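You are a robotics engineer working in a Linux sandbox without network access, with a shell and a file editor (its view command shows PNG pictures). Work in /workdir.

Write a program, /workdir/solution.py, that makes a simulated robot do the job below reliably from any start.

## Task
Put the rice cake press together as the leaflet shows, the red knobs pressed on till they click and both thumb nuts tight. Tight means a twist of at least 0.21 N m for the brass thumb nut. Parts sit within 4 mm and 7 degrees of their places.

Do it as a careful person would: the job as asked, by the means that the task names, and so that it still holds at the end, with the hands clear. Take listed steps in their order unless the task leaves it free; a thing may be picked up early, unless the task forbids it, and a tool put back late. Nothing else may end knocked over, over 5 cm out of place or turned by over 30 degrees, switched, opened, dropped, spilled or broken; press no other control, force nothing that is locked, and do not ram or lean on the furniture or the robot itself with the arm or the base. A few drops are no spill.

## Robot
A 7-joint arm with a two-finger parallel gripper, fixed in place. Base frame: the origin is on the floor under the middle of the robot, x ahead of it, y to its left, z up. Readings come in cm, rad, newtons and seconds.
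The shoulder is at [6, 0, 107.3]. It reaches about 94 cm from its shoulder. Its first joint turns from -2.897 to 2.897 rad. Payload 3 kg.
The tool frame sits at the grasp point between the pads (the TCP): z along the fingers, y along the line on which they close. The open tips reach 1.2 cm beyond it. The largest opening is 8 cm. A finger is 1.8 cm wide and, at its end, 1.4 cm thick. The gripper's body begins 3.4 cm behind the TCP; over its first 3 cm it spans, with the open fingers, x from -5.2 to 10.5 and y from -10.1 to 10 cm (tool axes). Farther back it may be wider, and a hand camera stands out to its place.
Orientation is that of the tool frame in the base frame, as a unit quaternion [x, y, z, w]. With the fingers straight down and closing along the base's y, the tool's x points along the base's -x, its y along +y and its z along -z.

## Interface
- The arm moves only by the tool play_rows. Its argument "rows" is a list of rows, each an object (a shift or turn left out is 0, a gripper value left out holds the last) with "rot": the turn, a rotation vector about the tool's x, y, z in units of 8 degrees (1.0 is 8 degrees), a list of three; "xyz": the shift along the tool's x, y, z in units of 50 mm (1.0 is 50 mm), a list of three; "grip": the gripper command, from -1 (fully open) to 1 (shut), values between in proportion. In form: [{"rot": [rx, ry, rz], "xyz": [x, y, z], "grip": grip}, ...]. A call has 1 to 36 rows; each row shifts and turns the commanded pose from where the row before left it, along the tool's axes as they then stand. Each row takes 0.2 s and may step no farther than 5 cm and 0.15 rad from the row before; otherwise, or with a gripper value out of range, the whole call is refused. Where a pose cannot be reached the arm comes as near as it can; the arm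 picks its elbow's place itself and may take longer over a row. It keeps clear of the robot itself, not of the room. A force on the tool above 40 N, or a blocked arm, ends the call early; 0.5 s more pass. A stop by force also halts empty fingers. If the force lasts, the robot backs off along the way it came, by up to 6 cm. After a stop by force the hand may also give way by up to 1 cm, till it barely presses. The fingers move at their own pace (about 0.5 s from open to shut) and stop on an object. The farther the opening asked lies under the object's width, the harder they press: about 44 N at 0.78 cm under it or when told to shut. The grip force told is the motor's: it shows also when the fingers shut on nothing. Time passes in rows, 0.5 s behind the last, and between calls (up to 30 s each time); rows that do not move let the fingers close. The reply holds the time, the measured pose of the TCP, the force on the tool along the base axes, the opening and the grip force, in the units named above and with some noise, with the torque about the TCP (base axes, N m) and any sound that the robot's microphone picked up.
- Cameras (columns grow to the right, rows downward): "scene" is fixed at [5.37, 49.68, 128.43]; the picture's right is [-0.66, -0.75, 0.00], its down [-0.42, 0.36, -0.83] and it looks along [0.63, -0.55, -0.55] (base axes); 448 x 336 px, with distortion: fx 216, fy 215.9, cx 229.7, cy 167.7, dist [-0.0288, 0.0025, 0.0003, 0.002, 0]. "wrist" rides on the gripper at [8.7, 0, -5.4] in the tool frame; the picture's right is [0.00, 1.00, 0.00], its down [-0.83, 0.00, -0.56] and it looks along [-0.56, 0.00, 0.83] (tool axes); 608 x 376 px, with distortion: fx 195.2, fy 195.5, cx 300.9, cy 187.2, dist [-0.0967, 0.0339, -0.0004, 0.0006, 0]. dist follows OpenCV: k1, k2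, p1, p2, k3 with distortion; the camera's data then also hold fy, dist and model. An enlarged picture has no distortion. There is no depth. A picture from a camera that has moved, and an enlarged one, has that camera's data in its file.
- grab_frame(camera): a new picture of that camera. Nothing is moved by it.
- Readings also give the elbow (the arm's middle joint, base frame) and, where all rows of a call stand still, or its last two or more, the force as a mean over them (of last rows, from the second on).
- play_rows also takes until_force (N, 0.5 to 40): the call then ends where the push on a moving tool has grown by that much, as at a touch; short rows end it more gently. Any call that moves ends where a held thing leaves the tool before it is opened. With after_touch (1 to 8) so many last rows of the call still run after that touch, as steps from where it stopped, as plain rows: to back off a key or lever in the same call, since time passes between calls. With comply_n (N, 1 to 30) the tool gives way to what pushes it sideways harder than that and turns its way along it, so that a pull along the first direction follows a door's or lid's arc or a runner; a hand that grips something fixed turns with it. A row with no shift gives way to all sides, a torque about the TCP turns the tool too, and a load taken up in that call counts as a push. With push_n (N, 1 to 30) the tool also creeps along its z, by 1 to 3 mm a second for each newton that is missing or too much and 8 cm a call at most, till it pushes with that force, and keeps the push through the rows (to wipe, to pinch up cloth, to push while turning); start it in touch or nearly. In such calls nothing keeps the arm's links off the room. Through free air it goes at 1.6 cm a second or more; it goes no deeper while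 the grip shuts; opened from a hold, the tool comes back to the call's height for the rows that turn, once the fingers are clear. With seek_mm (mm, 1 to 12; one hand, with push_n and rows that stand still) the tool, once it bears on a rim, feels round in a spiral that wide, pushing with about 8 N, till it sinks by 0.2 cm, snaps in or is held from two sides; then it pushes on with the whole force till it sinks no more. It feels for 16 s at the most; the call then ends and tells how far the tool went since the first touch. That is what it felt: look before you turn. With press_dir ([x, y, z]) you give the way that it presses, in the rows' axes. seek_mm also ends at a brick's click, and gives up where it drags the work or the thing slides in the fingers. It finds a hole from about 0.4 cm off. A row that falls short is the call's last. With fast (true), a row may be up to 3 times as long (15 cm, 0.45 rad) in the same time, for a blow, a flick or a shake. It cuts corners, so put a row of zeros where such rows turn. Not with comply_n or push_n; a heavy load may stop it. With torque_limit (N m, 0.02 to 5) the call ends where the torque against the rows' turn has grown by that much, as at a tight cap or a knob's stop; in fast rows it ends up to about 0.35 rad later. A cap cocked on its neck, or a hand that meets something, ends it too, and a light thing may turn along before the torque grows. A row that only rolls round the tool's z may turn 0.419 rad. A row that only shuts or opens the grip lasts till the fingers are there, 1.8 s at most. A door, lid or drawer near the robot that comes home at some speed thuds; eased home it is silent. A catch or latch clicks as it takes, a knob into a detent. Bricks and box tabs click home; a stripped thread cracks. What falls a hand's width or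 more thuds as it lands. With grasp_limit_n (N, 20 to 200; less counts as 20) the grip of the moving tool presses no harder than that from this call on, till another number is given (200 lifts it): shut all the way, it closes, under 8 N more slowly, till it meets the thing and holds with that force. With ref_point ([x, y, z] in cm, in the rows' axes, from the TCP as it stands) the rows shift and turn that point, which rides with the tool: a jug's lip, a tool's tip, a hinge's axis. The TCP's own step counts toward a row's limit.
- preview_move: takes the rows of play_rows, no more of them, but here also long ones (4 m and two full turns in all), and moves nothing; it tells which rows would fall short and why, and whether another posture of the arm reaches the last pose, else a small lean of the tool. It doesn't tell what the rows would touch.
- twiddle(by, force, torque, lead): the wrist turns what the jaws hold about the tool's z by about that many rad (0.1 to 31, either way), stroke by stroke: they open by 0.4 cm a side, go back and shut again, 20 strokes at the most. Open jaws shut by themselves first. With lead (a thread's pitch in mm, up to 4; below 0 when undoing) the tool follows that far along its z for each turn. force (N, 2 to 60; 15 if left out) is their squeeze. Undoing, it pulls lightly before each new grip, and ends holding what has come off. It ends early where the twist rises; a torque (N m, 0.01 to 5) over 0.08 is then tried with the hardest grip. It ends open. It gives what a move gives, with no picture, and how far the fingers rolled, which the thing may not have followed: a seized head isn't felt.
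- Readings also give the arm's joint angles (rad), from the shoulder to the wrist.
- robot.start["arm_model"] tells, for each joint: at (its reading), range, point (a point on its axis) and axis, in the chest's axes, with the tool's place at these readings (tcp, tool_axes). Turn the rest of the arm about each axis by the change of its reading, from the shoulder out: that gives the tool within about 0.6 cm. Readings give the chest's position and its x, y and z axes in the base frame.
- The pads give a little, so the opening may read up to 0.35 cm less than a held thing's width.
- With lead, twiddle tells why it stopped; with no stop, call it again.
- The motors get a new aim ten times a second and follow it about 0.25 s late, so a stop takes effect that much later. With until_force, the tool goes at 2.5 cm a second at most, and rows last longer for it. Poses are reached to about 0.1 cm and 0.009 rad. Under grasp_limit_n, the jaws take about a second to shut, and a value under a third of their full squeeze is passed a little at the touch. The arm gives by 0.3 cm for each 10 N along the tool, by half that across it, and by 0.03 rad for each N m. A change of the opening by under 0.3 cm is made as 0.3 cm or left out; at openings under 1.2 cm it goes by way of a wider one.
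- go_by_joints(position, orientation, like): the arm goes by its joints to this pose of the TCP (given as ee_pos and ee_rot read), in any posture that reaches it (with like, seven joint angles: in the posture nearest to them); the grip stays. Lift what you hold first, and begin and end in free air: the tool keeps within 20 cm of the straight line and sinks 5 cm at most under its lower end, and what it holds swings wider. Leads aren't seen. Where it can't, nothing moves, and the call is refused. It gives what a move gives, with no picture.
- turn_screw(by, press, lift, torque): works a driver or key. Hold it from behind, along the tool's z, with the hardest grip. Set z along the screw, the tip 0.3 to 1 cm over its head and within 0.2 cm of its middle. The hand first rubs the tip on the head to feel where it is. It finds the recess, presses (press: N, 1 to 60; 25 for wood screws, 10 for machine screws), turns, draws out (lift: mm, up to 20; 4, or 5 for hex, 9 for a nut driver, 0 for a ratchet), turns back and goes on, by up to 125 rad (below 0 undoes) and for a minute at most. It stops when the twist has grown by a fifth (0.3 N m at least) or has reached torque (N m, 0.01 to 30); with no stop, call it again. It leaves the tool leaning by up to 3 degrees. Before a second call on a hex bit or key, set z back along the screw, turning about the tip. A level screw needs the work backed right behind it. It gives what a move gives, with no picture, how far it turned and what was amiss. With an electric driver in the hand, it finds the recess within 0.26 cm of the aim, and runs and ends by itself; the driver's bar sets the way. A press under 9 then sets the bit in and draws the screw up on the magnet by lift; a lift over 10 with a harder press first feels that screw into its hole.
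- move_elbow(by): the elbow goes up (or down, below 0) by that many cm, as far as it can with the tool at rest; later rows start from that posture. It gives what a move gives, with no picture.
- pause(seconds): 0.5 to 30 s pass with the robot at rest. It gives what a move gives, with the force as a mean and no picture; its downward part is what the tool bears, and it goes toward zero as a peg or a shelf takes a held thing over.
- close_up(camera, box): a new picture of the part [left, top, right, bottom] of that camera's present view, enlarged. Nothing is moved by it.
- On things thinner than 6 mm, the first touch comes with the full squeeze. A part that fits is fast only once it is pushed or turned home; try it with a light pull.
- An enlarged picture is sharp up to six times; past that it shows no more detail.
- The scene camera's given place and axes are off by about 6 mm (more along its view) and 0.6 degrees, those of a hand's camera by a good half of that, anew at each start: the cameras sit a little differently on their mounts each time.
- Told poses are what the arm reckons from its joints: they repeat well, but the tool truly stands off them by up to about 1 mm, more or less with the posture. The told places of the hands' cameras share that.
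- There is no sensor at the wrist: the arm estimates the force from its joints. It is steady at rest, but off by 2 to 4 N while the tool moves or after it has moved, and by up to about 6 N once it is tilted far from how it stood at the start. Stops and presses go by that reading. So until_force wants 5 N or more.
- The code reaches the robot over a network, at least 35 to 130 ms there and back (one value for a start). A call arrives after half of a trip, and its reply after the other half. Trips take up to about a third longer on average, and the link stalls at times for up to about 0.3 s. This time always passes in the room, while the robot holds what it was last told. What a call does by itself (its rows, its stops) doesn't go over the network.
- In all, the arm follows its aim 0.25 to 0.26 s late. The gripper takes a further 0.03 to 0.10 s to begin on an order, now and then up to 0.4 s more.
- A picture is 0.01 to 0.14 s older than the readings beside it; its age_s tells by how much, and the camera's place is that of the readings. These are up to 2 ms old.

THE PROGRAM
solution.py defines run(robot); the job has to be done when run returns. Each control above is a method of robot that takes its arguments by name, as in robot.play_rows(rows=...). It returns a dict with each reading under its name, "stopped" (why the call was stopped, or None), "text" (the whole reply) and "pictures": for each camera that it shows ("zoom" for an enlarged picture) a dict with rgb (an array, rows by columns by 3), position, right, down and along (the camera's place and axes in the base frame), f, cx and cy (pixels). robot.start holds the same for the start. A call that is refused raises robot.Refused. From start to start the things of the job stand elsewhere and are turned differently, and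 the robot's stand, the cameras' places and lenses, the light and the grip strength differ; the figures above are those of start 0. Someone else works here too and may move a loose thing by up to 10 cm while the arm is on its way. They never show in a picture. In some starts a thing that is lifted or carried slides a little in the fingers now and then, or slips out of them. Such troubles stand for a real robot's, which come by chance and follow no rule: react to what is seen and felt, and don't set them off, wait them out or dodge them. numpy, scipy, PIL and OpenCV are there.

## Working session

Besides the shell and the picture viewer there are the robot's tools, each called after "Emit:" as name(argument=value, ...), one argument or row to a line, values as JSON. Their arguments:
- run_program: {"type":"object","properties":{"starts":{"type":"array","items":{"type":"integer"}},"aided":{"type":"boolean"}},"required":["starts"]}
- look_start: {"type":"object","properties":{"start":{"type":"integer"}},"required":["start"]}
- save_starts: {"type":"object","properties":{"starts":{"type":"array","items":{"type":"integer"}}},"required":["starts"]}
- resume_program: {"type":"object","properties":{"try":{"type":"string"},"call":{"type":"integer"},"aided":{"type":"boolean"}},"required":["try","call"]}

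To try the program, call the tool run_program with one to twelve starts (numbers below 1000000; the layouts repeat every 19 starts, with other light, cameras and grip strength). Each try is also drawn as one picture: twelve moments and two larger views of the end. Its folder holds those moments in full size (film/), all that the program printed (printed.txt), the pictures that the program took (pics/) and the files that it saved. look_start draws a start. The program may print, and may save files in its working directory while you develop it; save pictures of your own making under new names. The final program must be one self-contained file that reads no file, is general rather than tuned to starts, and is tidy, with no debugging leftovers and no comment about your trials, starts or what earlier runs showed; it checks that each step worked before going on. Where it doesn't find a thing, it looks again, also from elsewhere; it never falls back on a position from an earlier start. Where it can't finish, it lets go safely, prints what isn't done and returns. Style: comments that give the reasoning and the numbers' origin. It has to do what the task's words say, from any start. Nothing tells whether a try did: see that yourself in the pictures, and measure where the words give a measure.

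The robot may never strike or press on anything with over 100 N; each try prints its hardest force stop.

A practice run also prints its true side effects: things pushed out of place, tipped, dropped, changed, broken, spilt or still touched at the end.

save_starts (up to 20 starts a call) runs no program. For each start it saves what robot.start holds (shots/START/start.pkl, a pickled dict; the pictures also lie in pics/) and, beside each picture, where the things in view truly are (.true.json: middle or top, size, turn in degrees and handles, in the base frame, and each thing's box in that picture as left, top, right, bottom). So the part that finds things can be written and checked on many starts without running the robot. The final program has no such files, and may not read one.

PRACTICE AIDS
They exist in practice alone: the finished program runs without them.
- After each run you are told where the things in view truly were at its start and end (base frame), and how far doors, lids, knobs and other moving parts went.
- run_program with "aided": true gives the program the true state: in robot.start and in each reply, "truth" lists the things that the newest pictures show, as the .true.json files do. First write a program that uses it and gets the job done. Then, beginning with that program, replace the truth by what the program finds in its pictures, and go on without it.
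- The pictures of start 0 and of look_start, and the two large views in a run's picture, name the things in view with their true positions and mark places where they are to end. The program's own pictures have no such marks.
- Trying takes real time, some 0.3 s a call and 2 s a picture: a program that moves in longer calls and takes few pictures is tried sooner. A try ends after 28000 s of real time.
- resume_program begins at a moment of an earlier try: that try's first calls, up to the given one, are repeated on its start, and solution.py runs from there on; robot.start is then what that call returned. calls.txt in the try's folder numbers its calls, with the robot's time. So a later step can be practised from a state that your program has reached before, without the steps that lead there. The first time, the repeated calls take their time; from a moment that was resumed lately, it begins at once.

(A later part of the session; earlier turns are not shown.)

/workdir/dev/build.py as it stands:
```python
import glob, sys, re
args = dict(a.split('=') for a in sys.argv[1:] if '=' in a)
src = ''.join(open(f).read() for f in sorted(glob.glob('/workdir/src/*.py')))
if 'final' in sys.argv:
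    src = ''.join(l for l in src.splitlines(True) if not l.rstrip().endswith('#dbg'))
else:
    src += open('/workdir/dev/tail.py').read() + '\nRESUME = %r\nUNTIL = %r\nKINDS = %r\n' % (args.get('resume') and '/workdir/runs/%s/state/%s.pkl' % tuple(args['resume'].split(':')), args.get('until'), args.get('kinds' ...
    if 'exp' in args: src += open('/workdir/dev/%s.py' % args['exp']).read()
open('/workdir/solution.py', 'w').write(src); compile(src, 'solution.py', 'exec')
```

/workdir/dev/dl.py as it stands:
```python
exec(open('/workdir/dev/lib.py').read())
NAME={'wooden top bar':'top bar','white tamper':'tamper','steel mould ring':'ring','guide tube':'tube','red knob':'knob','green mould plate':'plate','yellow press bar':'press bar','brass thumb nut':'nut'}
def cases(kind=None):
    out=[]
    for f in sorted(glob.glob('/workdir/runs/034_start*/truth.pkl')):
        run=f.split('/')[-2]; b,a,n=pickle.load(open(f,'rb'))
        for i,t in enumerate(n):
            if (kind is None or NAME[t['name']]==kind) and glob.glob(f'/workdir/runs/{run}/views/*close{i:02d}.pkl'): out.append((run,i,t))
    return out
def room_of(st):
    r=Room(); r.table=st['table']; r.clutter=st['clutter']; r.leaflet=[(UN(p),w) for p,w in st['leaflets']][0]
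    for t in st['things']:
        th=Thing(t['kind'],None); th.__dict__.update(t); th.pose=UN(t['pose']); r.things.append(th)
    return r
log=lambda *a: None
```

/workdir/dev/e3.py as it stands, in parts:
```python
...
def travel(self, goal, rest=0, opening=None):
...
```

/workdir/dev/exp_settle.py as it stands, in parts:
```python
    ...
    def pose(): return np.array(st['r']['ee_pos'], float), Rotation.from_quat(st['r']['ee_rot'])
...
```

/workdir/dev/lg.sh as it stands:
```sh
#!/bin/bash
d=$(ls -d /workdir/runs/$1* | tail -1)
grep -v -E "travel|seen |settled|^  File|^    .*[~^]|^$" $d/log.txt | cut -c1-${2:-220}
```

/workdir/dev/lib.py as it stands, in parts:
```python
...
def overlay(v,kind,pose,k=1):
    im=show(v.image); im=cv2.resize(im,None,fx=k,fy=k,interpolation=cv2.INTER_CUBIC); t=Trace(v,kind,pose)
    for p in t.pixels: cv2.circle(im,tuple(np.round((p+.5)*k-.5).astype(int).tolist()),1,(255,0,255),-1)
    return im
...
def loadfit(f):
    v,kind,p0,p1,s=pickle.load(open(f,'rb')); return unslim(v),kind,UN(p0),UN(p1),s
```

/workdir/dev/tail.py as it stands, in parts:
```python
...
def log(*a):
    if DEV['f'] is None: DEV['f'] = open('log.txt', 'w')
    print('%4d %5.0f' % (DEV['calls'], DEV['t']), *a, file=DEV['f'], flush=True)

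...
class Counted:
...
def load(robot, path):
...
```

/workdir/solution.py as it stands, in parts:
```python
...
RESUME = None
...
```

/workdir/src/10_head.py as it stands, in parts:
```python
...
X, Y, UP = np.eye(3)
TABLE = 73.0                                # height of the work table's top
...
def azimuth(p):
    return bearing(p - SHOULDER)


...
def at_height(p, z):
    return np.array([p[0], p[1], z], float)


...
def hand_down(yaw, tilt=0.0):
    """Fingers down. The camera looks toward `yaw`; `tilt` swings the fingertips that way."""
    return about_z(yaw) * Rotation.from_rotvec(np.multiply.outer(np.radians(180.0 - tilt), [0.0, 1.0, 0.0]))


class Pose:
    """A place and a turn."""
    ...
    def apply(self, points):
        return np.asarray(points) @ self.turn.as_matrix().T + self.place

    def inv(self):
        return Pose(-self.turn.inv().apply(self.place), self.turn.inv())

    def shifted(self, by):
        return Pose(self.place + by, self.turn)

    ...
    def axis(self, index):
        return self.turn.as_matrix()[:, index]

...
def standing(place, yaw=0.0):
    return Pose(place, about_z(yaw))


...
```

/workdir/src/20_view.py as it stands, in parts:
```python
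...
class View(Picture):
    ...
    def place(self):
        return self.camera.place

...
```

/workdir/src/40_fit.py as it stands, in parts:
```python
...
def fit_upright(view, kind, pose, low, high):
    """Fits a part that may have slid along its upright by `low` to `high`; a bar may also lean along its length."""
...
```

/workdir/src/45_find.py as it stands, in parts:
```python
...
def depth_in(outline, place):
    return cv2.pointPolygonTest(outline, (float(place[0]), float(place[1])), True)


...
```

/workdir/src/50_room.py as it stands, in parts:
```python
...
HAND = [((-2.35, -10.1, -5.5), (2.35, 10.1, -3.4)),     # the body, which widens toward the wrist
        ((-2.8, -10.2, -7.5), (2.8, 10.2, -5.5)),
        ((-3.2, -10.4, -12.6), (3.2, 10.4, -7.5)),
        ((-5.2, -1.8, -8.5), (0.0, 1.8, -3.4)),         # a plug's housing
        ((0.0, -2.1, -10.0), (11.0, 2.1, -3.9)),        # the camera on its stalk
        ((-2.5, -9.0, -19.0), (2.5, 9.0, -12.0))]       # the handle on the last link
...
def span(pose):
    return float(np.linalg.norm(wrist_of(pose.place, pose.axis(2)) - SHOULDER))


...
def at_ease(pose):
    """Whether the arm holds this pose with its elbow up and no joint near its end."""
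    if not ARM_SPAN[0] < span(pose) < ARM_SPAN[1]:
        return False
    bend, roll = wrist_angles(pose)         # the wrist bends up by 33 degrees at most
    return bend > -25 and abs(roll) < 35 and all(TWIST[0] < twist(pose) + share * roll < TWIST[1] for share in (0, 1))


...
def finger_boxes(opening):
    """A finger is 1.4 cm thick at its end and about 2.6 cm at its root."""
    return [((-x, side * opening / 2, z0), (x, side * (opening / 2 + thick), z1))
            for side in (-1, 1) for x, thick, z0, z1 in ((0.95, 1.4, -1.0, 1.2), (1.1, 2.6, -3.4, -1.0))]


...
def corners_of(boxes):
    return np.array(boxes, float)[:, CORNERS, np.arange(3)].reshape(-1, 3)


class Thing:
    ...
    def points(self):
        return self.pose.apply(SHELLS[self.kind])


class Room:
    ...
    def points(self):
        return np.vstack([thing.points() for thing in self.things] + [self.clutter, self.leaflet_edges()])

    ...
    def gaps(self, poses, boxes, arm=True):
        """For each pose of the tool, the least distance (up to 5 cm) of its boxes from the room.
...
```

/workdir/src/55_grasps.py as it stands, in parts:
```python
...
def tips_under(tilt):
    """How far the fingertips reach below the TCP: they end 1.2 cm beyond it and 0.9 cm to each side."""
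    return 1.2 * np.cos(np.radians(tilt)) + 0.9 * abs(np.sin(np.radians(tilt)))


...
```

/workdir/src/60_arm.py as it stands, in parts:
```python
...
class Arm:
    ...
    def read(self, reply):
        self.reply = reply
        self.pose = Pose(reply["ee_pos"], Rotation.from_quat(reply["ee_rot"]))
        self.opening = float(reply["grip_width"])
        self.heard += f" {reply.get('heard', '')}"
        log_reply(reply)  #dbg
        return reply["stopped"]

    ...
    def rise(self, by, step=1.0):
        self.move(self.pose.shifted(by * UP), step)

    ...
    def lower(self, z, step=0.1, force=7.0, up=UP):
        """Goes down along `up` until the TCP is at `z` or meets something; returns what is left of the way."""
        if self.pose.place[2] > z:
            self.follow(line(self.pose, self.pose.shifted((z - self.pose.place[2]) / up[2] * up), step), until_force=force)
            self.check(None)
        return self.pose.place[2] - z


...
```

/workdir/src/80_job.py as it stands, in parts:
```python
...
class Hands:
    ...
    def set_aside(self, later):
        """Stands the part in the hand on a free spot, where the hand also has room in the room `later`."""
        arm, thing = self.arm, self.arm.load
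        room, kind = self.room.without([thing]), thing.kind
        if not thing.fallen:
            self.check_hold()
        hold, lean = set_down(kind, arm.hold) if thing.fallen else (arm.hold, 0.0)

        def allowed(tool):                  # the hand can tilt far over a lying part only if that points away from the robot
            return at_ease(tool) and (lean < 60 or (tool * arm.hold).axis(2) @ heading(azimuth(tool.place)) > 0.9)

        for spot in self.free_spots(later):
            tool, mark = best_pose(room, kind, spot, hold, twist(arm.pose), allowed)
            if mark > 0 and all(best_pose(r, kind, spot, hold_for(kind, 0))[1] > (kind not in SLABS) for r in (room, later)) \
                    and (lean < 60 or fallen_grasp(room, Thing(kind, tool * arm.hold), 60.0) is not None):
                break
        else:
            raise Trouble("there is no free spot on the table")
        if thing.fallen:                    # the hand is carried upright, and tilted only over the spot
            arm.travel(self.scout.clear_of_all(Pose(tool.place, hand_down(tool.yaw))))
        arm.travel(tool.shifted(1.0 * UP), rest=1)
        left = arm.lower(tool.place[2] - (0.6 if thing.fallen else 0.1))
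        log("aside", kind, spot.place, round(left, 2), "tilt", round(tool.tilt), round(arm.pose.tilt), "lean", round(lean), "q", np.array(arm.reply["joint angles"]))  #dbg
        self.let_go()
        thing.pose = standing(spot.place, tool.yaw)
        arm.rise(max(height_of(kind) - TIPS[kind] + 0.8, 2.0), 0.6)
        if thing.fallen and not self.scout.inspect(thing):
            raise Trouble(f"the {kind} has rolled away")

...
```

```bash
cd /workdir; grep -v -E "seen |^  File|^    .*[~^]|^$" runs/040_start0/log.txt | sed -n '/===== knob3/,$p' | cut -c1-190 | head -16; echo; grep -v -E "seen |^  File|^    .*[~^]|^$" runs/040_start15/log.txt | grep -B9 -m1 "TROUBLE the fingers met" | cut -c1-190; grep -E "EARLY|aside|CLEAR" runs/040_start0/log.txt | cut -c1-120
```

```text
 462   791 ===== knob3
 462   791 travel [ 79.63 -27.83  92.9 ] 21 0 floor 92.0 q [ 0.43  0.85 -0.67  1.59  0.63  0.92  1.08]
 464   798 located knob [ 83.83 -29.42  73.  ] 0.0 1.0
 464   798 grasp knob 21 15 71.2
 464   798 travel [ 83.83 -29.42  76.79] 21 15 floor 76.8 q [-0.14  1.02 -0.44  0.91  0.38  1.27 -0.49]
 466   800 last look [ 0.04 -0.05  0.  ] 1.0
 466   800 settled 0 0.031
 467   803    !  [84.05, -29.39, 75.29] [-0.8, -0.8, 0.6] 3.34 {'the forearm leant on something, up to 19 N': ''}
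 467   803 TROUBLE the fingers met something on the way to the knob [ 84.05 -29.39  75.29] 3.34
 468   804    !  [84.02, -29.39, 75.29] [-0.9, -0.4, 1.0] 4.35 {'the forearm leant on something, up to 19 N': ''}
 469   806    !  [83.89, -29.35, 76.64] [-1.1, -0.9, -1.2] 4.35 {'the forearm leant on something, up to 18 N': ''}
 469   806 travel [ 60.21 -41.74 106.58] 128 -24 floor 81.1 q [-0.24  1.34 -0.29  0.78  0.49  0.83 -0.58]
 471   811 travel [ 60.21 -19.74 106.58] 110 -24 floor 106.6 q [-0.16  0.33 -0.48  1.77 -0.26  0.85 -2.02]
 473   814 travel [ 60.21   2.26 106.58] 88 -24 floor 106.6 q [ 0.1   0.05 -0.36  2.06 -0.47  0.98 -1.56]
 475   816 travel [ 60.21  24.26 106.58] 66 -24 floor 106.6 q [ 0.31  0.03 -0.14  2.06 -0.45  1.16 -1.2 ]
 477   819 travel [ 58.31  44.64 106.58] 50 -24 floor 106.6 q [ 0.57  0.27 -0.04  1.72 -0.35  1.39 -0.94]

 323   542 after tamper [0.   0.07 0.03] 0.83 0.0
 324   545 ===== tamper3
 324   545 travel [ 85.09 -31.8   98.4 ] 178 -22 floor 88.0 q [ 0.11  0.65 -0.2   1.78  0.18  0.72  0.69]
 326   553 located tamper [ 85.01 -31.78  73.  ] 0.0 0.96
 326   553 grasp tamper 178 -22 70.6
 326   553 travel [ 85.01 -31.78  82.35] 178 -22 floor 82.3 q [-0.57  0.97  0.35  0.95 -0.36  0.88 -2.97]
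 328   555 last look [0.02 0.04 0.  ] 0.85
 328   555 settled 0 0.014
 329   559    !  [85.31, -31.91, 79.13] [0.2, -0.3, -2.1] 3.04 {'the forearm leant on something, up to 33 N': '', 'hardest press of base, trunk or arm so far': '33 N'}
 329   559 TROUBLE the fingers met something on the way to the tamper [ 85.31 -31.91  79.13] 3.04
  22    38 EARLY knob [ 85.77 -11.13  73.  ]
  37    84 aside knob [ 62.65 -29.45  73.  ] 0.11 tilt 15 15 lean 0 q [-0.26  0.77 -0.21  1.96 -0.16  0.24  0.9 ]
 152   260 CLEAR ring ring [91.   22.97 73.  ]
 163   283 aside ring [68.65 39.55 73.  ] 0.12 tilt -30 -30 lean 0 q [ 0.29  0.97  0.2   1.61 -1.09  0.1  -2.24]
 257   458 CLEAR tamper tamper [ 84.06 -44.93  73.  ]
 269   491 aside tamper [ 59.65 -44.45  73.  ] 0.05 tilt -45 -45 lean 0 q [-0.15  1.24 -0.64  1.05 -0.07  1.37 -1.02]
```

```bash
cd /workdir; ls shots | head -3; grep -v -E "seen |^  File|^    .*[~^]|^$" runs/040_start15/log.txt | grep -A4 "TROUBLE the fingers met" | grep -E "leant|travel|TROUB" | cut -c1-170 | head -14; cat > dev/fk.py <<'E'
import pickle,numpy as np,glob
from scipy.spatial.transform import Rotation as R
np.set_printoptions(suppress=True,precision=2,linewidth=200)
S0=pickle.load(open(sorted(glob.glob('/workdir/shots/0/start.pkl'))[0],'rb')); AM=S0['arm_model']
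if __name__=='__main__': print(AM)
E
python3 dev/fk.py
```

```text
0
1
10
 329   559 TROUBLE the fingers met something on the way to the tamper [ 85.31 -31.91  79.13] 3.04
 330   561    !  [85.41, -31.94, 79.31] [0.3, -0.2, -2.2] 4.03 {'the forearm leant on something, up to 38 N': '', 'hardest press of base, trunk or arm so far': '38 N'}
 331   562    !  [85.03, -31.73, 79.76] [1.8, -1.2, -3.1] 4.03 {'the forearm leant on something, up to 38 N': '', 'hardest press of base, trunk or arm so far': '38 N'}
 331   562 travel [ 64.03 -29.81 106.22] 115 -24 floor 82.8 q [-0.53  1.26  0.28  0.9  -0.41  0.64 -2.93]
 346   596 TROUBLE the fingers met something on the way to the tamper [ 85.26 -32.15  78.94] 2.99
 347   598    !  [85.31, -32.15, 78.97] [0.0, -1.1, -0.9] 4.0 {'the forearm leant on something, up to 32 N': '', 'hardest press of base, trunk or arm so far': '38 N'}
 348   599    !  [85.01, -31.85, 79.67] [0.9, -0.6, -1.4] 4.0 {'the forearm leant on something, up to 30 N': '', 'hardest press of base, trunk or arm so far': '38 N'}
 348   599 travel [ 56.73 -36.49 106.22] 123 -24 floor 84.2 q [-0.55  1.27  0.31  0.89 -0.44  0.64 -2.93]
 363   634 TROUBLE the fingers met something on the way to the tamper [ 85.13 -31.93  78.67] 3.02
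 364   635    !  [85.08, -31.96, 78.67] [0.8, 0.1, -2.5] 4.0 {'the forearm leant on something, up to 21 N': '', 'hardest press of base, trunk or arm so far': '38 N'}
 365   636    !  [84.96, -31.72, 79.86] [0.3, 0.1, -1.8] 4.0 {'the forearm leant on something, up to 20 N': '', 'hardest press of base, trunk or arm so far': '38 N'}
 365   636 travel [ 71.34 -23.13 106.22] 107 -24 floor 81.4 q [-0.62  1.29  0.46  0.89 -0.63  0.68 -2.86]
 381   671 TROUBLE the fingers met something on the way to the tamper [ 85.16 -32.05  78.59] 3.04
 382   672    !  [85.15, -32.04, 78.57] [0.3, 0.4, -1.3] 4.03 {'the forearm leant on something, up to 24 N': '', 'hardest press of base, trunk or arm so far': '38 N'}
{'at': [-0.72937, -0.21974, -0.03578, 2.46301, -0.00977, 0.89815, -0.758], 'range': [[-2.86234, 2.86234], [-1.72788, 1.72788], [-2.86234, 2.86234], [0.10472, 3.03687], [-2.86234, 2.86234], [-0.57596, 3.12414], [-3.64774, 2.07694]], 'point': [[6.0, 0.0, 0.0], [6.0, 0.0, 0.0], [0.86, 4.59, 30.84], [6.67, -0.99, 32.64], [32.16, -25.23, 15.17], [32.16, -25.23, 15.17], [38.55, -31.28, 4.47]], 'axis': [[0.0, 0.0, 1.0], [0.6664, 0.7456, 0.0], [-0.1625, 0.1452, 0.976], [0.6919, 0.7219, 0.0078], [0.5681, -0.5377, -0.623], [0.6875, 0.7262, 0.0001], [0.0002, 0.0, -1.0]], 'slides': [False, False, False, False, False, False, False], 'tcp': [38.55, -31.28, -5.53], 'tool_axes': [[-1.0, 0.0001, -0.0002], [0.0001, 1.0, 0.0], [0.0002, 0.0, -1.0]]}
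```

```bash
cd /workdir; cat >> dev/fk.py <<'E'
def fk(q,AM=AM):
    P=np.array(AM['point']+[AM['tcp']],float); A=np.array(AM['axis']+AM['tool_axes'],float)
    for i,d in enumerate(np.array(q)-AM['at']):
        r=R.from_rotvec(A[i]/np.linalg.norm(A[i])*d); P[i+1:]=P[i]+r.apply(P[i+1:]-P[i]); A[i+1:]=r.apply(A[i+1:])
    return P+[0,0,107.29],A
if __name__=='__main__':
    for q,tcp,posts in (([-0.24,1.34,-0.29,0.78,0.49,0.83,-0.58],[83.89,-29.35,76.64],[(75,-19.6,89.2)]),([-0.53,1.26,0.28,0.9,-0.41,0.64,-2.93],[85.03,-31.73,79.76],[(71.0,-17.1,89.2)])):
        P,A=fk(q); print(P[-1],tcp); print(P[3],P[4],A[4],A[5])
        for p in posts:
            d=np.array(p)-P[4]; print('along',d@A[4],'y5',d@A[5],'x5',d@np.cross(A[5],A[4]))
E
python3 dev/fk.py | tail -6; ls runs/040_start0/film runs/040_start15/film | tr '\n' ' '
```

```text
[ 83.93 -29.34  76.56] [83.89, -29.35, 76.64]
[ 37.08 -10.03 106.82] [ 71.44 -24.66  94.67] [ 0.77 -0.4  -0.49] [0.52 0.84 0.14]
along 3.4464924998584174 y5 5.335025914944888 x5 5.278131842226042
[ 85.02 -31.56  79.85] [85.03, -31.73, 79.76]
[ 35.21 -14.47 109.41] [ 69.94 -26.82  95.85] [ 0.82 -0.23 -0.53] [ 0.22  0.97 -0.08]
along 2.1504154085211007 y5 10.221248756336239 x5 5.5474646687630305
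runs/040_start0/film: 00_0s.png 01_54s.png 02_93s.png 03_116s.png 04_172s.png 05_239s.png 06_343s.png 07_476s.png 08_653s.png 09_765s.png 10_901s.png 11_1050s.png  runs/040_start15/film: 00_0s.png 01_27s.png 02_72s.png 03_111s.png 04_146s.png 05_199s.png 06_276s.png 07_341s.png 08_428s.png 09_533s.png 10_740s.png 11_838s.png 
```

```bash
cd /workdir; ls dev; dev/lg.sh 040_start16 170 | sed -n '/===== knob0/,$p' | grep -v "hold \|slab" | head -32; dev/lg.sh 040_start18 170 | grep -E "SABO|TROUBLE|inspect|CLEAR|aside|DRAG|=====|suspects|EARLY|UNW|leant" | cut -c1-140 | head -64
```

```text
base.py
build.py
d1.py
d2.py
d3.py
d4.py
d5.py
d6.py
dl.py
e1.py
e2.py
e3.py
ed.py
exp_settle.py
exp_survey.py
ext.py
eye13.npy
fk.py
geo.py
geo2.py
geo3.py
lg.sh
lib.py
m1.py
mc.py
mkstate.py
mont.py
montage0.py
ov.py
sim.py
st.py
sub.py
t1.py
t10.py
t11.py
t12.py
t13.py
t14.py
t15.py
t16.py
t17.py
t2.py
t3.py
t3b.py
t4.py
t5.py
t6.py
t7.py
t8.py
t9.py
tail.py
truth.py
 354   612 ===== knob0
 356   618 located knob [48.38 13.46 73.  ] 0.0 0.96
 356   618 grasp knob 90 -8 37.7
 358   620 last look [ 0.02 -0.02  0.  ] 0.85
 361   625 gripped knob 2.08 40.0
 364   631    ! stopped in row 20: the held thing left the tool; the commanded pose is [51.31, 30.0, 88.05] [-1.2, -1.5, -1.2] 0.0 {'heard': 'thud'}
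 364   631 TROUBLE the knob slipped out [51.31 30.   88.05] 0.0
 383   662 inspect knob [46.7 31.2 74. ] 0.0 -> [46.74 31.24 73.9 ] lean 180 0.96
 383   662 CLEAR knob knob [46.73 31.23 74.85]
 391   675 inspect knob [46.7 31.2 73.9] 0.0 -> [46.74 31.24 73.88] lean 180 0.98
 391   675 grasp knob -11 20 39.2
 393   685 last look [ 0.   -0.07  0.  ] 0.65
 395   689 gripped knob 2.05 40.3
 396   690 TROUBLE there is no free spot on the table [46.47 31.11 76.08] 2.05
 397   693 TROUBLE there is no free spot on the table [46.48 31.12 78.13] 2.05
 398   697 TROUBLE there is no free spot on the table [46.47 31.13 80.22] 2.05
 399   700 TROUBLE there is no free spot on the table [46.44 31.13 82.16] 2.05
 400   703 TROUBLE there is no free spot on the table [46.45 31.12 84.16] 2.05
 401   707 TROUBLE there is no free spot on the table [46.39 31.09 86.14] 2.05
 402   710 TROUBLE there is no free spot on the table [46.4  31.12 88.18] 2.05
 402   710 Traceback (most recent call last):
    job.step(k, x)
    thing = self.insist(lambda: self.fit_part(kind, x))
    raise Trouble(last)
<run_path>.Trouble: there is no free spot on the table
 402   710 real 895 cpu 79
  22    39 ===== plate0
  32    61 TROUBLE the plate slipped out [29.37 49.41 82.89] 0.0
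  43    77 suspects plate [(array([34., 44.]), 135, 0.57), (array([30., 48.]), 135, 0.44), (array([22., 56.]), 135, 0.16)]
  51    96 inspect plate [33.6 44.4 73.5] 0.0 -> [32.63 45.36 73.46] lean 0 0.85
  80   154 ===== ring0
 103   188 ===== ring1
 127   223 ===== ring2
 147   258 ===== ring3
 174   298 ===== tamper0
 196   336 ===== tamper1
 217   370 ===== tamper2
 239   408 ===== tamper3
 261   445 ===== tube0
 289   489 TROUBLE the fingers did not close on the tube [30.7  62.52 87.54] 0.78
 305   519 ===== tube1
 329   558 ===== pressbar0
 361   609 ===== knob0
 387   653 ===== knob1
 412   692 ===== knob2
 445   746 ===== knob3
 470   789 ===== topbar0
 504   836 ===== nut0
 513   847 TROUBLE the nut slipped out [17.39 58.98 86.51] 0.0
 532   876 inspect nut [14.5 54.9 73.8] 0.0 -> [14.49 54.86 73.76] lean 179 0.8
 583  1112 ===== nut1
 583  1112 CLEAR nut None None
 586  1129 DRAG nut [-1.55  5.8   0.  ] 0.88 None [-1.6   5.94  0.07] 0
 596  1149 inspect nut [13.4 58.9 73.8] 0.0 -> [13.52 58.67 73.78] lean 179 0.81
 596  1149 CLEAR nut None None
 599  1168 DRAG nut [-1.55  5.8   0.  ] 0.86 None [-1.5   5.86 -0.01] 0
 609  1188 inspect nut [12.4 62.7 73.8] 0.0 -> [12.67 62.02 73.76] lean 179 0.81
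 609  1188 CLEAR nut None None
 612  1210 DRAG nut [ 3.  -5.2  0. ] 0.89 None [ 3.   -5.18  0.05] 0
 621  1224 inspect nut [14.8 58.4 73.8] 0.0 -> [14.87 58.62 73.77] lean 180 0.81
 621  1224 CLEAR nut None None
 624  1246 DRAG nut [-3.   5.2  0. ] 0.88 None [-2.94  5.23  0.07] 0
 634  1266 inspect nut [12.8 62.3 73.8] 0.0 -> [12.93 62.08 73.78] lean 179 0.79
 634  1266 CLEAR nut None None
 637  1288 DRAG nut [ 3.  -5.2  0. ] 0.85 None [ 2.94 -5.18  0.03] 0
 646  1302 inspect nut [15.  58.4 73.8] 0.0 -> [15.2  58.52 73.76] lean 179 0.8
 646  1302 CLEAR nut None None
 649  1324 DRAG nut [-3.   5.2  0. ] 0.86 None [-2.92  5.17  0.04] 0
 659  1344 inspect nut [13.1 62.2 73.8] 0.0 -> [13.56 61.64 73.77] lean 179 0.81
 659  1344 TROUBLE the hand cannot get at any nut [-1.4  54.9  83.79] 8.0
 679  1382 inspect nut [13.6 61.6 73.8] 0.0 -> [13.56 61.66 73.77] lean 180 0.82
 679  1382 CLEAR nut None None
 682  1405 DRAG nut [ 3.  -5.2  0. ] 0.87 None [ 3.02 -5.27  0.05] 0
 691  1419 inspect nut [15.7 58.  73.8] 0.0 -> [15.72 58.28 73.77] lean 180 0.8
 691  1419 CLEAR nut None None
 694  1440 DRAG nut [-3.   5.2  0. ] 0.86 None [-2.93  5.21  0.06] 0
 704  1460 inspect nut [13.6 61.9 73.8] 0.0 -> [13.95 61.61 73.76] lean 180 0.82
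 704  1460 CLEAR nut None None
 707  1483 DRAG nut [ 3.  -5.2  0. ] 0.89 None [ 3.12 -5.14  0.06] 0
 716  1497 inspect nut [16.1 58.  73.8] 0.0 -> [16.08 58.65 73.78] lean 180 0.79
 716  1497 CLEAR nut None None
 719  1519 DRAG nut [-3.   5.2  0. ] 0.84 None [-3.1   5.16  0.06] 0
 729  1539 inspect nut [14.  62.3 73.8] 0.0 -> [14.17 62.27 73.77] lean 180 0.8
 729  1539 CLEAR nut None None
 732  1561 DRAG nut [ 3.  -5.2  0. ] 0.86 None [ 2.92 -5.21  0.06] 0
 741  1575 inspect nut [16.3 58.6 73.8] 0.0 -> [16.19 59.23 73.77] lean 179 0.79
 741  1575 CLEAR nut None None
 744  1597 DRAG nut [-3.   5.2  0. ] 0.85 None [-3.08  5.09 -0.36] 0
 754  1617 inspect nut [14.1 62.9 73.8] 0.0 -> [14.79 62.18 73.76] lean 180 0.8
 754  1617 TROUBLE the hand cannot get at any nut [-0.53 55.88 83.79] 8.0
```

```bash
cd /workdir; dev/lg.sh 040_start18 150 | sed -n '/===== tube0/,/===== tube1/p' | tail -14;  dev/lg.sh 040_start17 130 | sed -n '/aim plate/,/===== ring0/p' | grep -v "slab" | head -60
```

```text
 272   461 aim tube 67 0 0.83
 273   461 hold tube [ 0.   -0.01  0.05] 0.0 0.73 1.57 
 275   464 hold tube [ 0.    0.01 -0.03] 0.0 0.74 1.57 
 282   481 home tube 1.8 0.06 [0.7, 0.1, -0.7]
 284   482 after tube [0.   0.   3.05] 0.72 0.0
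 284   482 REGRIP tube
 286   484 last look [-0.16 -0.02  0.  ] 0.53
 289   489 gripped tube 0.78 38.7
 289   489 TROUBLE the fingers did not close on the tube [30.7  62.52 87.54] 0.78
 302   507 slab base [0.92]
 302   507 slab press bar [0.77, 0.77]
 302   507 slab top bar [0.52, 0.52]
 304   517 after tube [ 0.    0.03 -0.19] 0.77 0.0
 305   519 ===== tube1
  34    64 aim plate 83 0 0.34
  35    64 hold plate [ 0.    0.03 -0.02] 0.7 0.74 5.98 
  37    67 hold plate [ 0. -0.  0.] 0.3 0.74 5.98 
  43    75 hold plate [-0. -0. -0.] 0.1 0.68 5.98 
  43    75 thread plate 16.2 depth 0.54
  46    80 hold plate [-0.   -0.   -0.03] 0.1 0.63 5.98 
  46    80 thread plate 14.0 depth 0.51
  47    84    ! stopped in row 16: the force on the tool changed by as much as was ask [73.22, 4.84, 82.76] [-1.5, -4.3, -1.0] 5.9
  48    85    ! stopped in row 3: the force on the tool changed by as much as was aske [73.22, 4.84, 82.76] [-2.3, -4.2, -0.9] 5.9
  49    86    ! stopped in row 3: the force on the tool changed by as much as was aske [73.22, 4.84, 82.75] [-2.3, -4.4, -0.4] 5.9
  49    86 home plate 0.0 6.99 [-2.3, -4.4, -0.4]
  51    89 after plate [-0.06  0.01  6.91] 0.94 4.1
  51    89 REGRIP plate
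  53    91 last look [0.   0.01 0.  ] 0.95
  56    96 gripped plate 5.98 30.7
  57    96 hold plate [-0.    0.01  0.02] -0.1 0.9 5.98 
  59    98    ! stopped in row 4: the force on the tool changed by as much as was aske [73.24, 4.91, 82.57] [-3.4, 0.6, -2.0] 5.98
  60   100    ! stopped in row 3: the force on the tool changed by as much as was aske [73.24, 4.91, 82.56] [-2.0, 0.2, -1.6] 5.98
  60   100 home plate 0.0 6.95 [-2.0, 0.2, -1.6]
  62   101 after plate [ 0.01 -0.01  6.88] 0.89 4.1
  62   101 REGRIP plate
  64   103 last look [ 0. -0.  0.] 0.89
  67   108 gripped plate 5.98 30.9
  68   108 hold plate [-0.01  0.01  0.01] -0.1 0.95 5.98 
  70   111    ! stopped in row 4: the force on the tool changed by as much as was aske [73.22, 4.92, 82.63] [-1.7, 0.8, -4.0] 5.98
  71   112    ! stopped in row 3: the force on the tool changed by as much as was aske [73.22, 4.92, 82.63] [-0.6, 0.1, -3.8] 5.98
  71   112 home plate 0.0 6.94 [-0.6, 0.1, -3.8]
  73   113 after plate [0.   0.01 6.88] 0.88 4.1
  73   113 REGRIP plate
  75   116 last look [-0.   -0.02  0.  ] 0.89
  77   120 gripped plate 5.95 31.1
  78   120 hold plate [-0.01  0.01 -0.07] -0.1 0.94 5.95 
  80   123    ! stopped in row 4: the force on the tool changed by as much as was aske [73.18, 4.93, 82.56] [-4.9, -0.2, 0.0] 5.95
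  81   124    ! stopped in row 3: the force on the tool changed by as much as was aske [73.18, 4.93, 82.55] [-4.5, -0.2, -0.1] 5.9
  81   124 home plate 0.0 6.94 [-4.5, -0.2, -0.1]
  83   126 after plate [-0.    0.05  6.78] 0.87 4.0
  83   126 REGRIP plate
  85   128 last look [0.   0.01 0.  ] 0.89
  87   132 gripped plate 5.95 31.1
  88   132 hold plate [-0.01  0.01  0.04] 0.1 0.94 5.95 
  89   134 TROUBLE the plate sticks on its way down [73.16  4.93 82.55] 5.95
 103   163 after plate [-0.05 -0.02  6.75] 0.96 4.2
 103   163 REGRIP plate
 105   166 last look [ 0. -0.  0.] 0.96
 107   169 gripped plate 5.98 31.7
 108   169 hold plate [0.   0.02 0.  ] -0.1 0.81 5.98 
 110   172    ! stopped in row 4: the force on the tool changed by as much as was aske [73.25, 4.93, 82.53] [-3.3, -0.8, -0.5] 5.9
 111   173    ! stopped in row 3: the force on the tool changed by as much as was aske [73.26, 4.93, 82.53] [-2.2, -0.6, -0.3] 5.9
 111   173 home plate 0.0 6.8 [-2.2, -0.6, -0.3]
 113   174 after plate [-0.04 -0.02  6.74] 0.96 4.2
 113   174 REGRIP plate
 115   177 last look [0. 0. 0.] 0.97
 120   183 gripped plate 5.98 31.5
 121   183 hold plate [-0.    0.01  0.05] -0.2 0.93 5.98 
 123   186    ! stopped in row 4: the force on the tool changed by as much as was aske [73.25, 4.85, 82.56] [-3.2, -0.3, -1.9] 5.9
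 124   188    ! stopped in row 3: the force on the tool changed by as much as was aske [73.25, 4.85, 82.56] [-1.8, -0.4, -1.5] 5.9
 124   188 home plate 0.0 6.8 [-1.8, -0.4, -1.5]
 126   189 after plate [-0.   -0.03  6.76] 0.92 4.1
 126   189 REGRIP plate
 128   192 last look [-0.  0.  0.] 0.91
```

```bash
cd /workdir; dev/lg.sh 040_start17 130 | sed -n '/^ 128 /,/===== ring0/p' | grep -v "slab\|last look\|gripped" | head -40; grep -h -E "home (plate|press bar|top bar)" runs/040*/log.txt runs/033*/log.txt | awk '{print $4,$5,$6,$7}' | sed 's/\[.*//' | sort | uniq -c | sort -k2,2 | awk '{printf "%s | ", $0}' | sed 's/   */ /g'; ls runs/040_start18/fits | grep 0284
```

```text
 131   195 hold plate [-0.    0.   -0.04] -0.2 0.89 5.95 
 133   198    ! stopped in row 4: the force on the tool changed by as much as was aske [73.27, 4.96, 82.49] [-1.9, -1.8, -3.1] 5.9
 134   199    ! stopped in row 3: the force on the tool changed by as much as was aske [73.27, 4.96, 82.49] [-1.0, -1.6, -2.8] 5.9
 134   199 home plate 0.0 6.81 [-1.0, -1.6, -2.8]
 136   200 after plate [-0.02 -0.04  6.72] 0.91 4.0
 136   200 REGRIP plate
 141   206 hold plate [-0.    0.01  0.01] -0.1 0.9 5.95 
 142   208 TROUBLE the plate sticks on its way down [73.26  4.94 82.44] 5.95
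 156   235 after plate [-0.    0.05 -0.14] 0.97 -0.2
 157   238 ===== ring0
 1 plate 0.0 0.02 | 1 plate 0.0 0.04 | 1 plate 0.0 0.06 | 1 plate 0.0 0.1 | 1 plate 0.0 0.35 | 1 plate 0.0 0.5 | 1 plate 0.0 1.5 | 1 plate 0.0 1.71 | 1 plate 0.0 1.88 | 1 plate 0.0 1.91 | 1 plate 0.0 6.81 | 1 plate 0.0 6.95 | 1 plate 0.0 6.99 | 2 plate 0.0 0.03 | 2 plate 0.0 0.08 | 2 plate 0.0 6.8 | 2 plate 0.0 6.94 | 5 plate 0.0 0.07 | 7 plate 0.0 0.05 | 1 press bar 0.0 0.03 | 1 press bar 0.0 0.08 | 1 press bar 0.0 0.09 | 1 press bar 0.0 0.1 | 1 press bar 0.0 0.25 | 2 press bar 0.0 0.05 | 2 press bar 0.0 0.11 | 3 press bar 0.0 0.07 | 4 press bar 0.0 0.06 | 1 top bar 0.0 0.02 | 1 top bar 0.0 0.07 | 1 top bar 0.0 0.08 | 1 top bar 0.0 0.11 | 1 top bar 0.0 0.13 | 2 top bar 0.0 0.05 | 2 top bar 0.0 0.09 | 2 top bar 0.0 0.1 | 3 top bar 0.0 0.04 | 0284_fit_upright_tube.jpg
0284_fit_upright_tube.pkl
```

```bash
cd /workdir; cat > dev/t1.py <<'E'
exec(open('/workdir/dev/dl.py').read())
f=glob.glob('/workdir/runs/040_start18/fits/0284*.pkl')[0]
v,kind,p0,p1,s=loadfit(f); print(p0.place,p1.place,s)
seat=standing(at_height(p0.place,75.3),p0.yaw); ims=[]
for z in (0,1.2,2.4):
    p,s=fit_upright(v,'tube',seat.shifted(z*UP),-.4,.9); print(z,(seat.inv()*p).place,s); ims.append(overlay(v,'tube',p,2)[100:752,300:900])
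cv2.imwrite('/workdir/v/a.jpg',np.hstack(ims))
E
python3 dev/t1.py
```

```text
[30.705 62.518 77.7  ] [30.703 62.516 78.348] 0.72
0 [-0.     0.008 -0.069] 0.6929824561403509
1.2 [0.    0.006 0.791] 0.652542372881356
2.4 [0.    0.004 3.048] 0.6933333333333334
```

View /workdir/v/a.jpg

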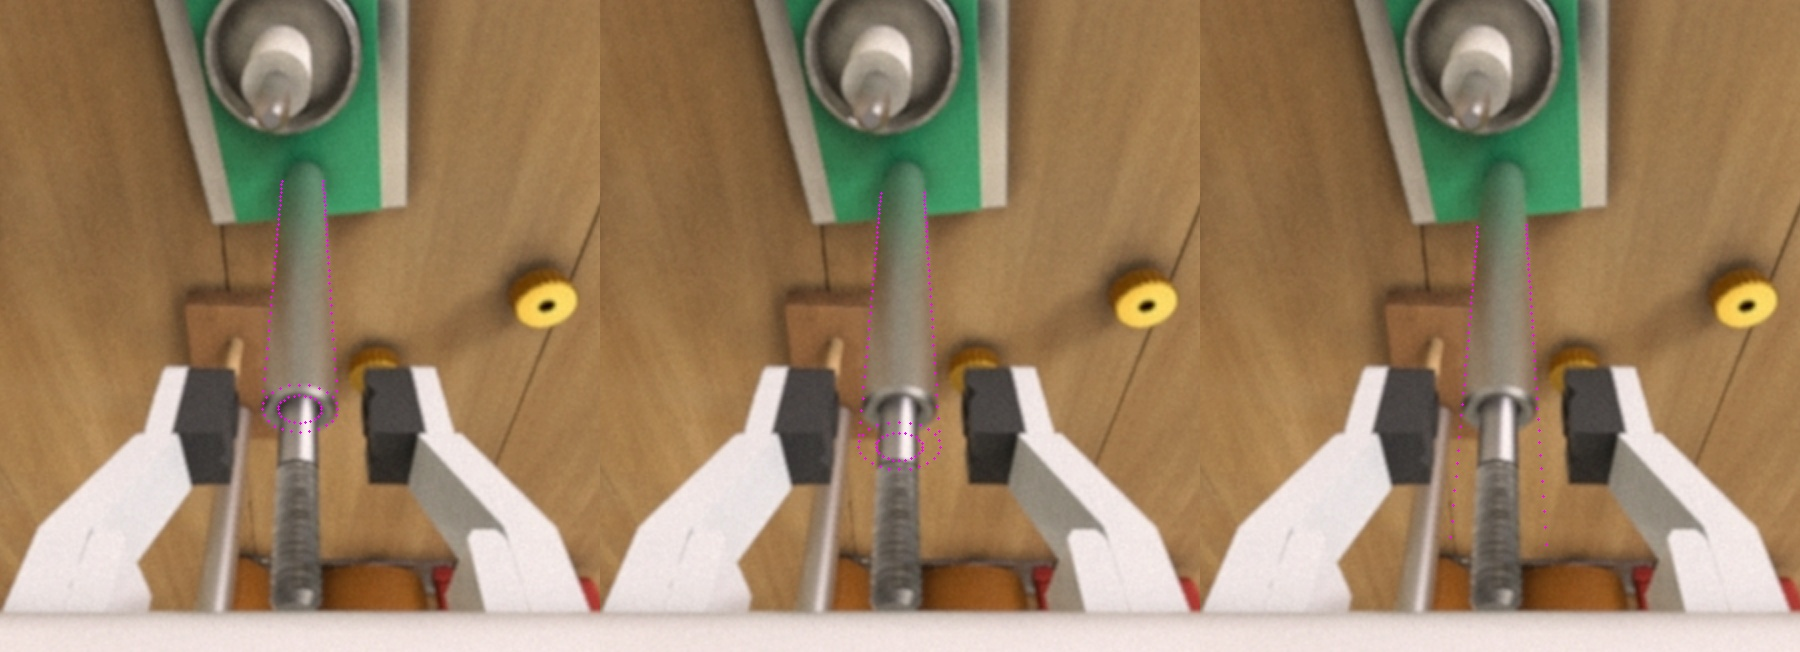

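```bash
cd /workdir; cat > dev/e4.py <<'E'

def run(robot):
    robot = Counted(robot); job = load(robot, RESUME); arm, room, scout = job.arm, job.room, job.scout
    pts = cKDTree(room.points())
    for tilt in (-40, -48, -56, -64, -72, 22, 28, 34, 42, 50):
        best = None
        for x, y in itertools.product(range(-50, 51, 3), range(-21, 28, 3)):
            p = scout.bench.apply([x, y, 0])
            for tw in ((0, 20, -20) if tilt < 0 else (180, 160)):
                t = Pose(at_height(p, TABLE + 3), hand_down(azimuth(p) + tw, tilt))
                if not at_ease(t) or span(t) > 68: continue
                c = t.apply(corners_of(HAND + finger_boxes(2.0)))
                if min(depth_in(room.table, q) for q in c[c[:, 2] < TABLE + 4]) < 3: continue
                g = min(room.gaps([t], HAND + finger_boxes(2.0), arm=False)[0], pts.query(t.place - 20 * t.axis(2))[0] - 11)
                if best is None or g > best[0]: best = g, t
        if best is None or best[0] < 2: log('none', tilt, best and best[0]); continue
        t = best[1]; low = t.apply(corners_of(HAND + finger_boxes(2.0)))[:, 2].min() - TABLE; t = t.shifted(-low * UP)
        arm.travel(t.shifted(1.0 * UP), rest=2, opening=2.0)
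        left = arm.lower(t.place[2] - 3.0, 0.05, 6.0)
        log('TILT', tilt, round(arm.pose.tilt, 1), 'model h', round(t.place[2] - TABLE, 2), 'true h', round(arm.pose.place[2] - TABLE, 2), 'tips', round(tips_under(tilt), 2), np.array(arm.reply['joint angles']))
        arm.rise(5.0)
E
python3 dev/build.py resume=040_start17:plate0 exp=e4; grep -m1 ===== runs/040_start17/log.txt
```

```text
  22    36 ===== plate0
```

Emit:
resume_program(
  try="040_start17",
  call=22,
)

```text
start 17: the program ran to its end; ended at 98 s after 14 calls; force stops 0; side effects: none; picture: runs/041_start17/film.png
truly, at the start (base frame, cm): press base middle [73.2, 5.0, 81.1], turned -93.0 degrees; green mould plate middle [60.2, 6.8, 73.5], turned -95.0 degrees; yellow press bar middle [51.7, 4.6, 73.6], turned -87.0 degrees; wooden top bar middle [44.0, 4.8, 73.6], turned -89.0 degrees; steel mould ring middle [54.9, 44.9, 74.2], turned -86.0 degrees; white tamper middle [58.6, -22.0, 76.7], turned 100.0 degrees; steel mould ring middle [50.8, 27.4, 74.2], turned -146.0 degrees; white tamper middle [68.5, -24.8, 76.7], turned -141.0 degrees; steel mould ring middle [86.7, 32.7, 74.2], turned -52.0 degrees; white tamper middle [53.1, -29.1, 76.7], turned -58.0 degrees; steel mould ring middle [64.2, 29.1, 74.2], turned -166.0 degrees; white tamper middle [81.8, -24.8, 76.7], turned 68.0 degrees; guide tube middle [74.3, 37.9, 79.4], turned -102.0 degrees; guide tube middle [73.1, 32.1, 79.4], turned -102.0 degrees; red knob middle [67.3, -16.9, 73.9], turned 147.0 degrees; red knob middle [41.7, -15.8, 73.9], turned -128.0 degrees
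truly, at the end (base frame, cm): press base middle [73.2, 5.0, 81.1], turned -93.0 degrees; green mould plate middle [60.2, 6.8, 73.5], turned -95.0 degrees; yellow press bar middle [51.7, 4.6, 73.6], turned -87.0 degrees; wooden top bar middle [44.0, 4.8, 73.6], turned -89.0 degrees; steel mould ring middle [54.9, 44.9, 74.2], turned -86.0 degrees; white tamper middle [58.6, -22.0, 76.7], turned 100.0 degrees; steel mould ring middle [50.8, 27.4, 74.2], turned -146.0 degrees; white tamper middle [68.5, -24.8, 76.7], turned -141.0 degrees; steel mould ring middle [86.7, 32.7, 74.2], turned -52.0 degrees; white tamper middle [53.1, -29.1, 76.7], turned -58.0 degrees; steel mould ring middle [64.2, 29.1, 74.2], turned -166.0 degrees; white tamper middle [81.8, -24.8, 76.7], turned 68.0 degrees; guide tube middle [74.3, 37.9, 79.4], turned -102.0 degrees; guide tube middle [73.1, 32.1, 79.4], turned -102.0 degrees; red knob middle [67.3, -16.9, 73.9], turned 147.0 degrees; red knob middle [41.7, -15.8, 73.9], turned -128.0 degrees
```

```bash
cd /workdir; dev/lg.sh 041 170 | grep -v "stopped in row"
```

```text
  24    48 TILT -40 -39.9 model h 1.53 true h 1.52 tips 1.5 [-0.18  1.24 -0.6   1.1   0.34  1.6  -0.47]
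  25    49 none -48 1.1318798065185547
  25    49 none -56 0.620694637298584
  25    49 none -64 0.0
  25    49 none -72 -0.6336135808226775
  28    68 TILT 22 22.1 model h 1.47 true h 1.47 tips 1.45 [ 0.43  0.89  0.2   1.56 -0.18  1.09 -3.04]
  31    80 TILT 28 28.2 model h 1.72 true h 1.51 tips 1.48 [ 0.39  0.89  0.22  1.58 -0.04  1.16 -2.82]
  35    96 TILT 34 33.9 model h 2.92 true h 1.52 tips 1.5 [ 0.43  0.98  0.25  1.41 -0.21  1.37 -3.03]
  36    98 none 42 0.8740017414093018
  36    98 none 50 0.5830901861190796
```

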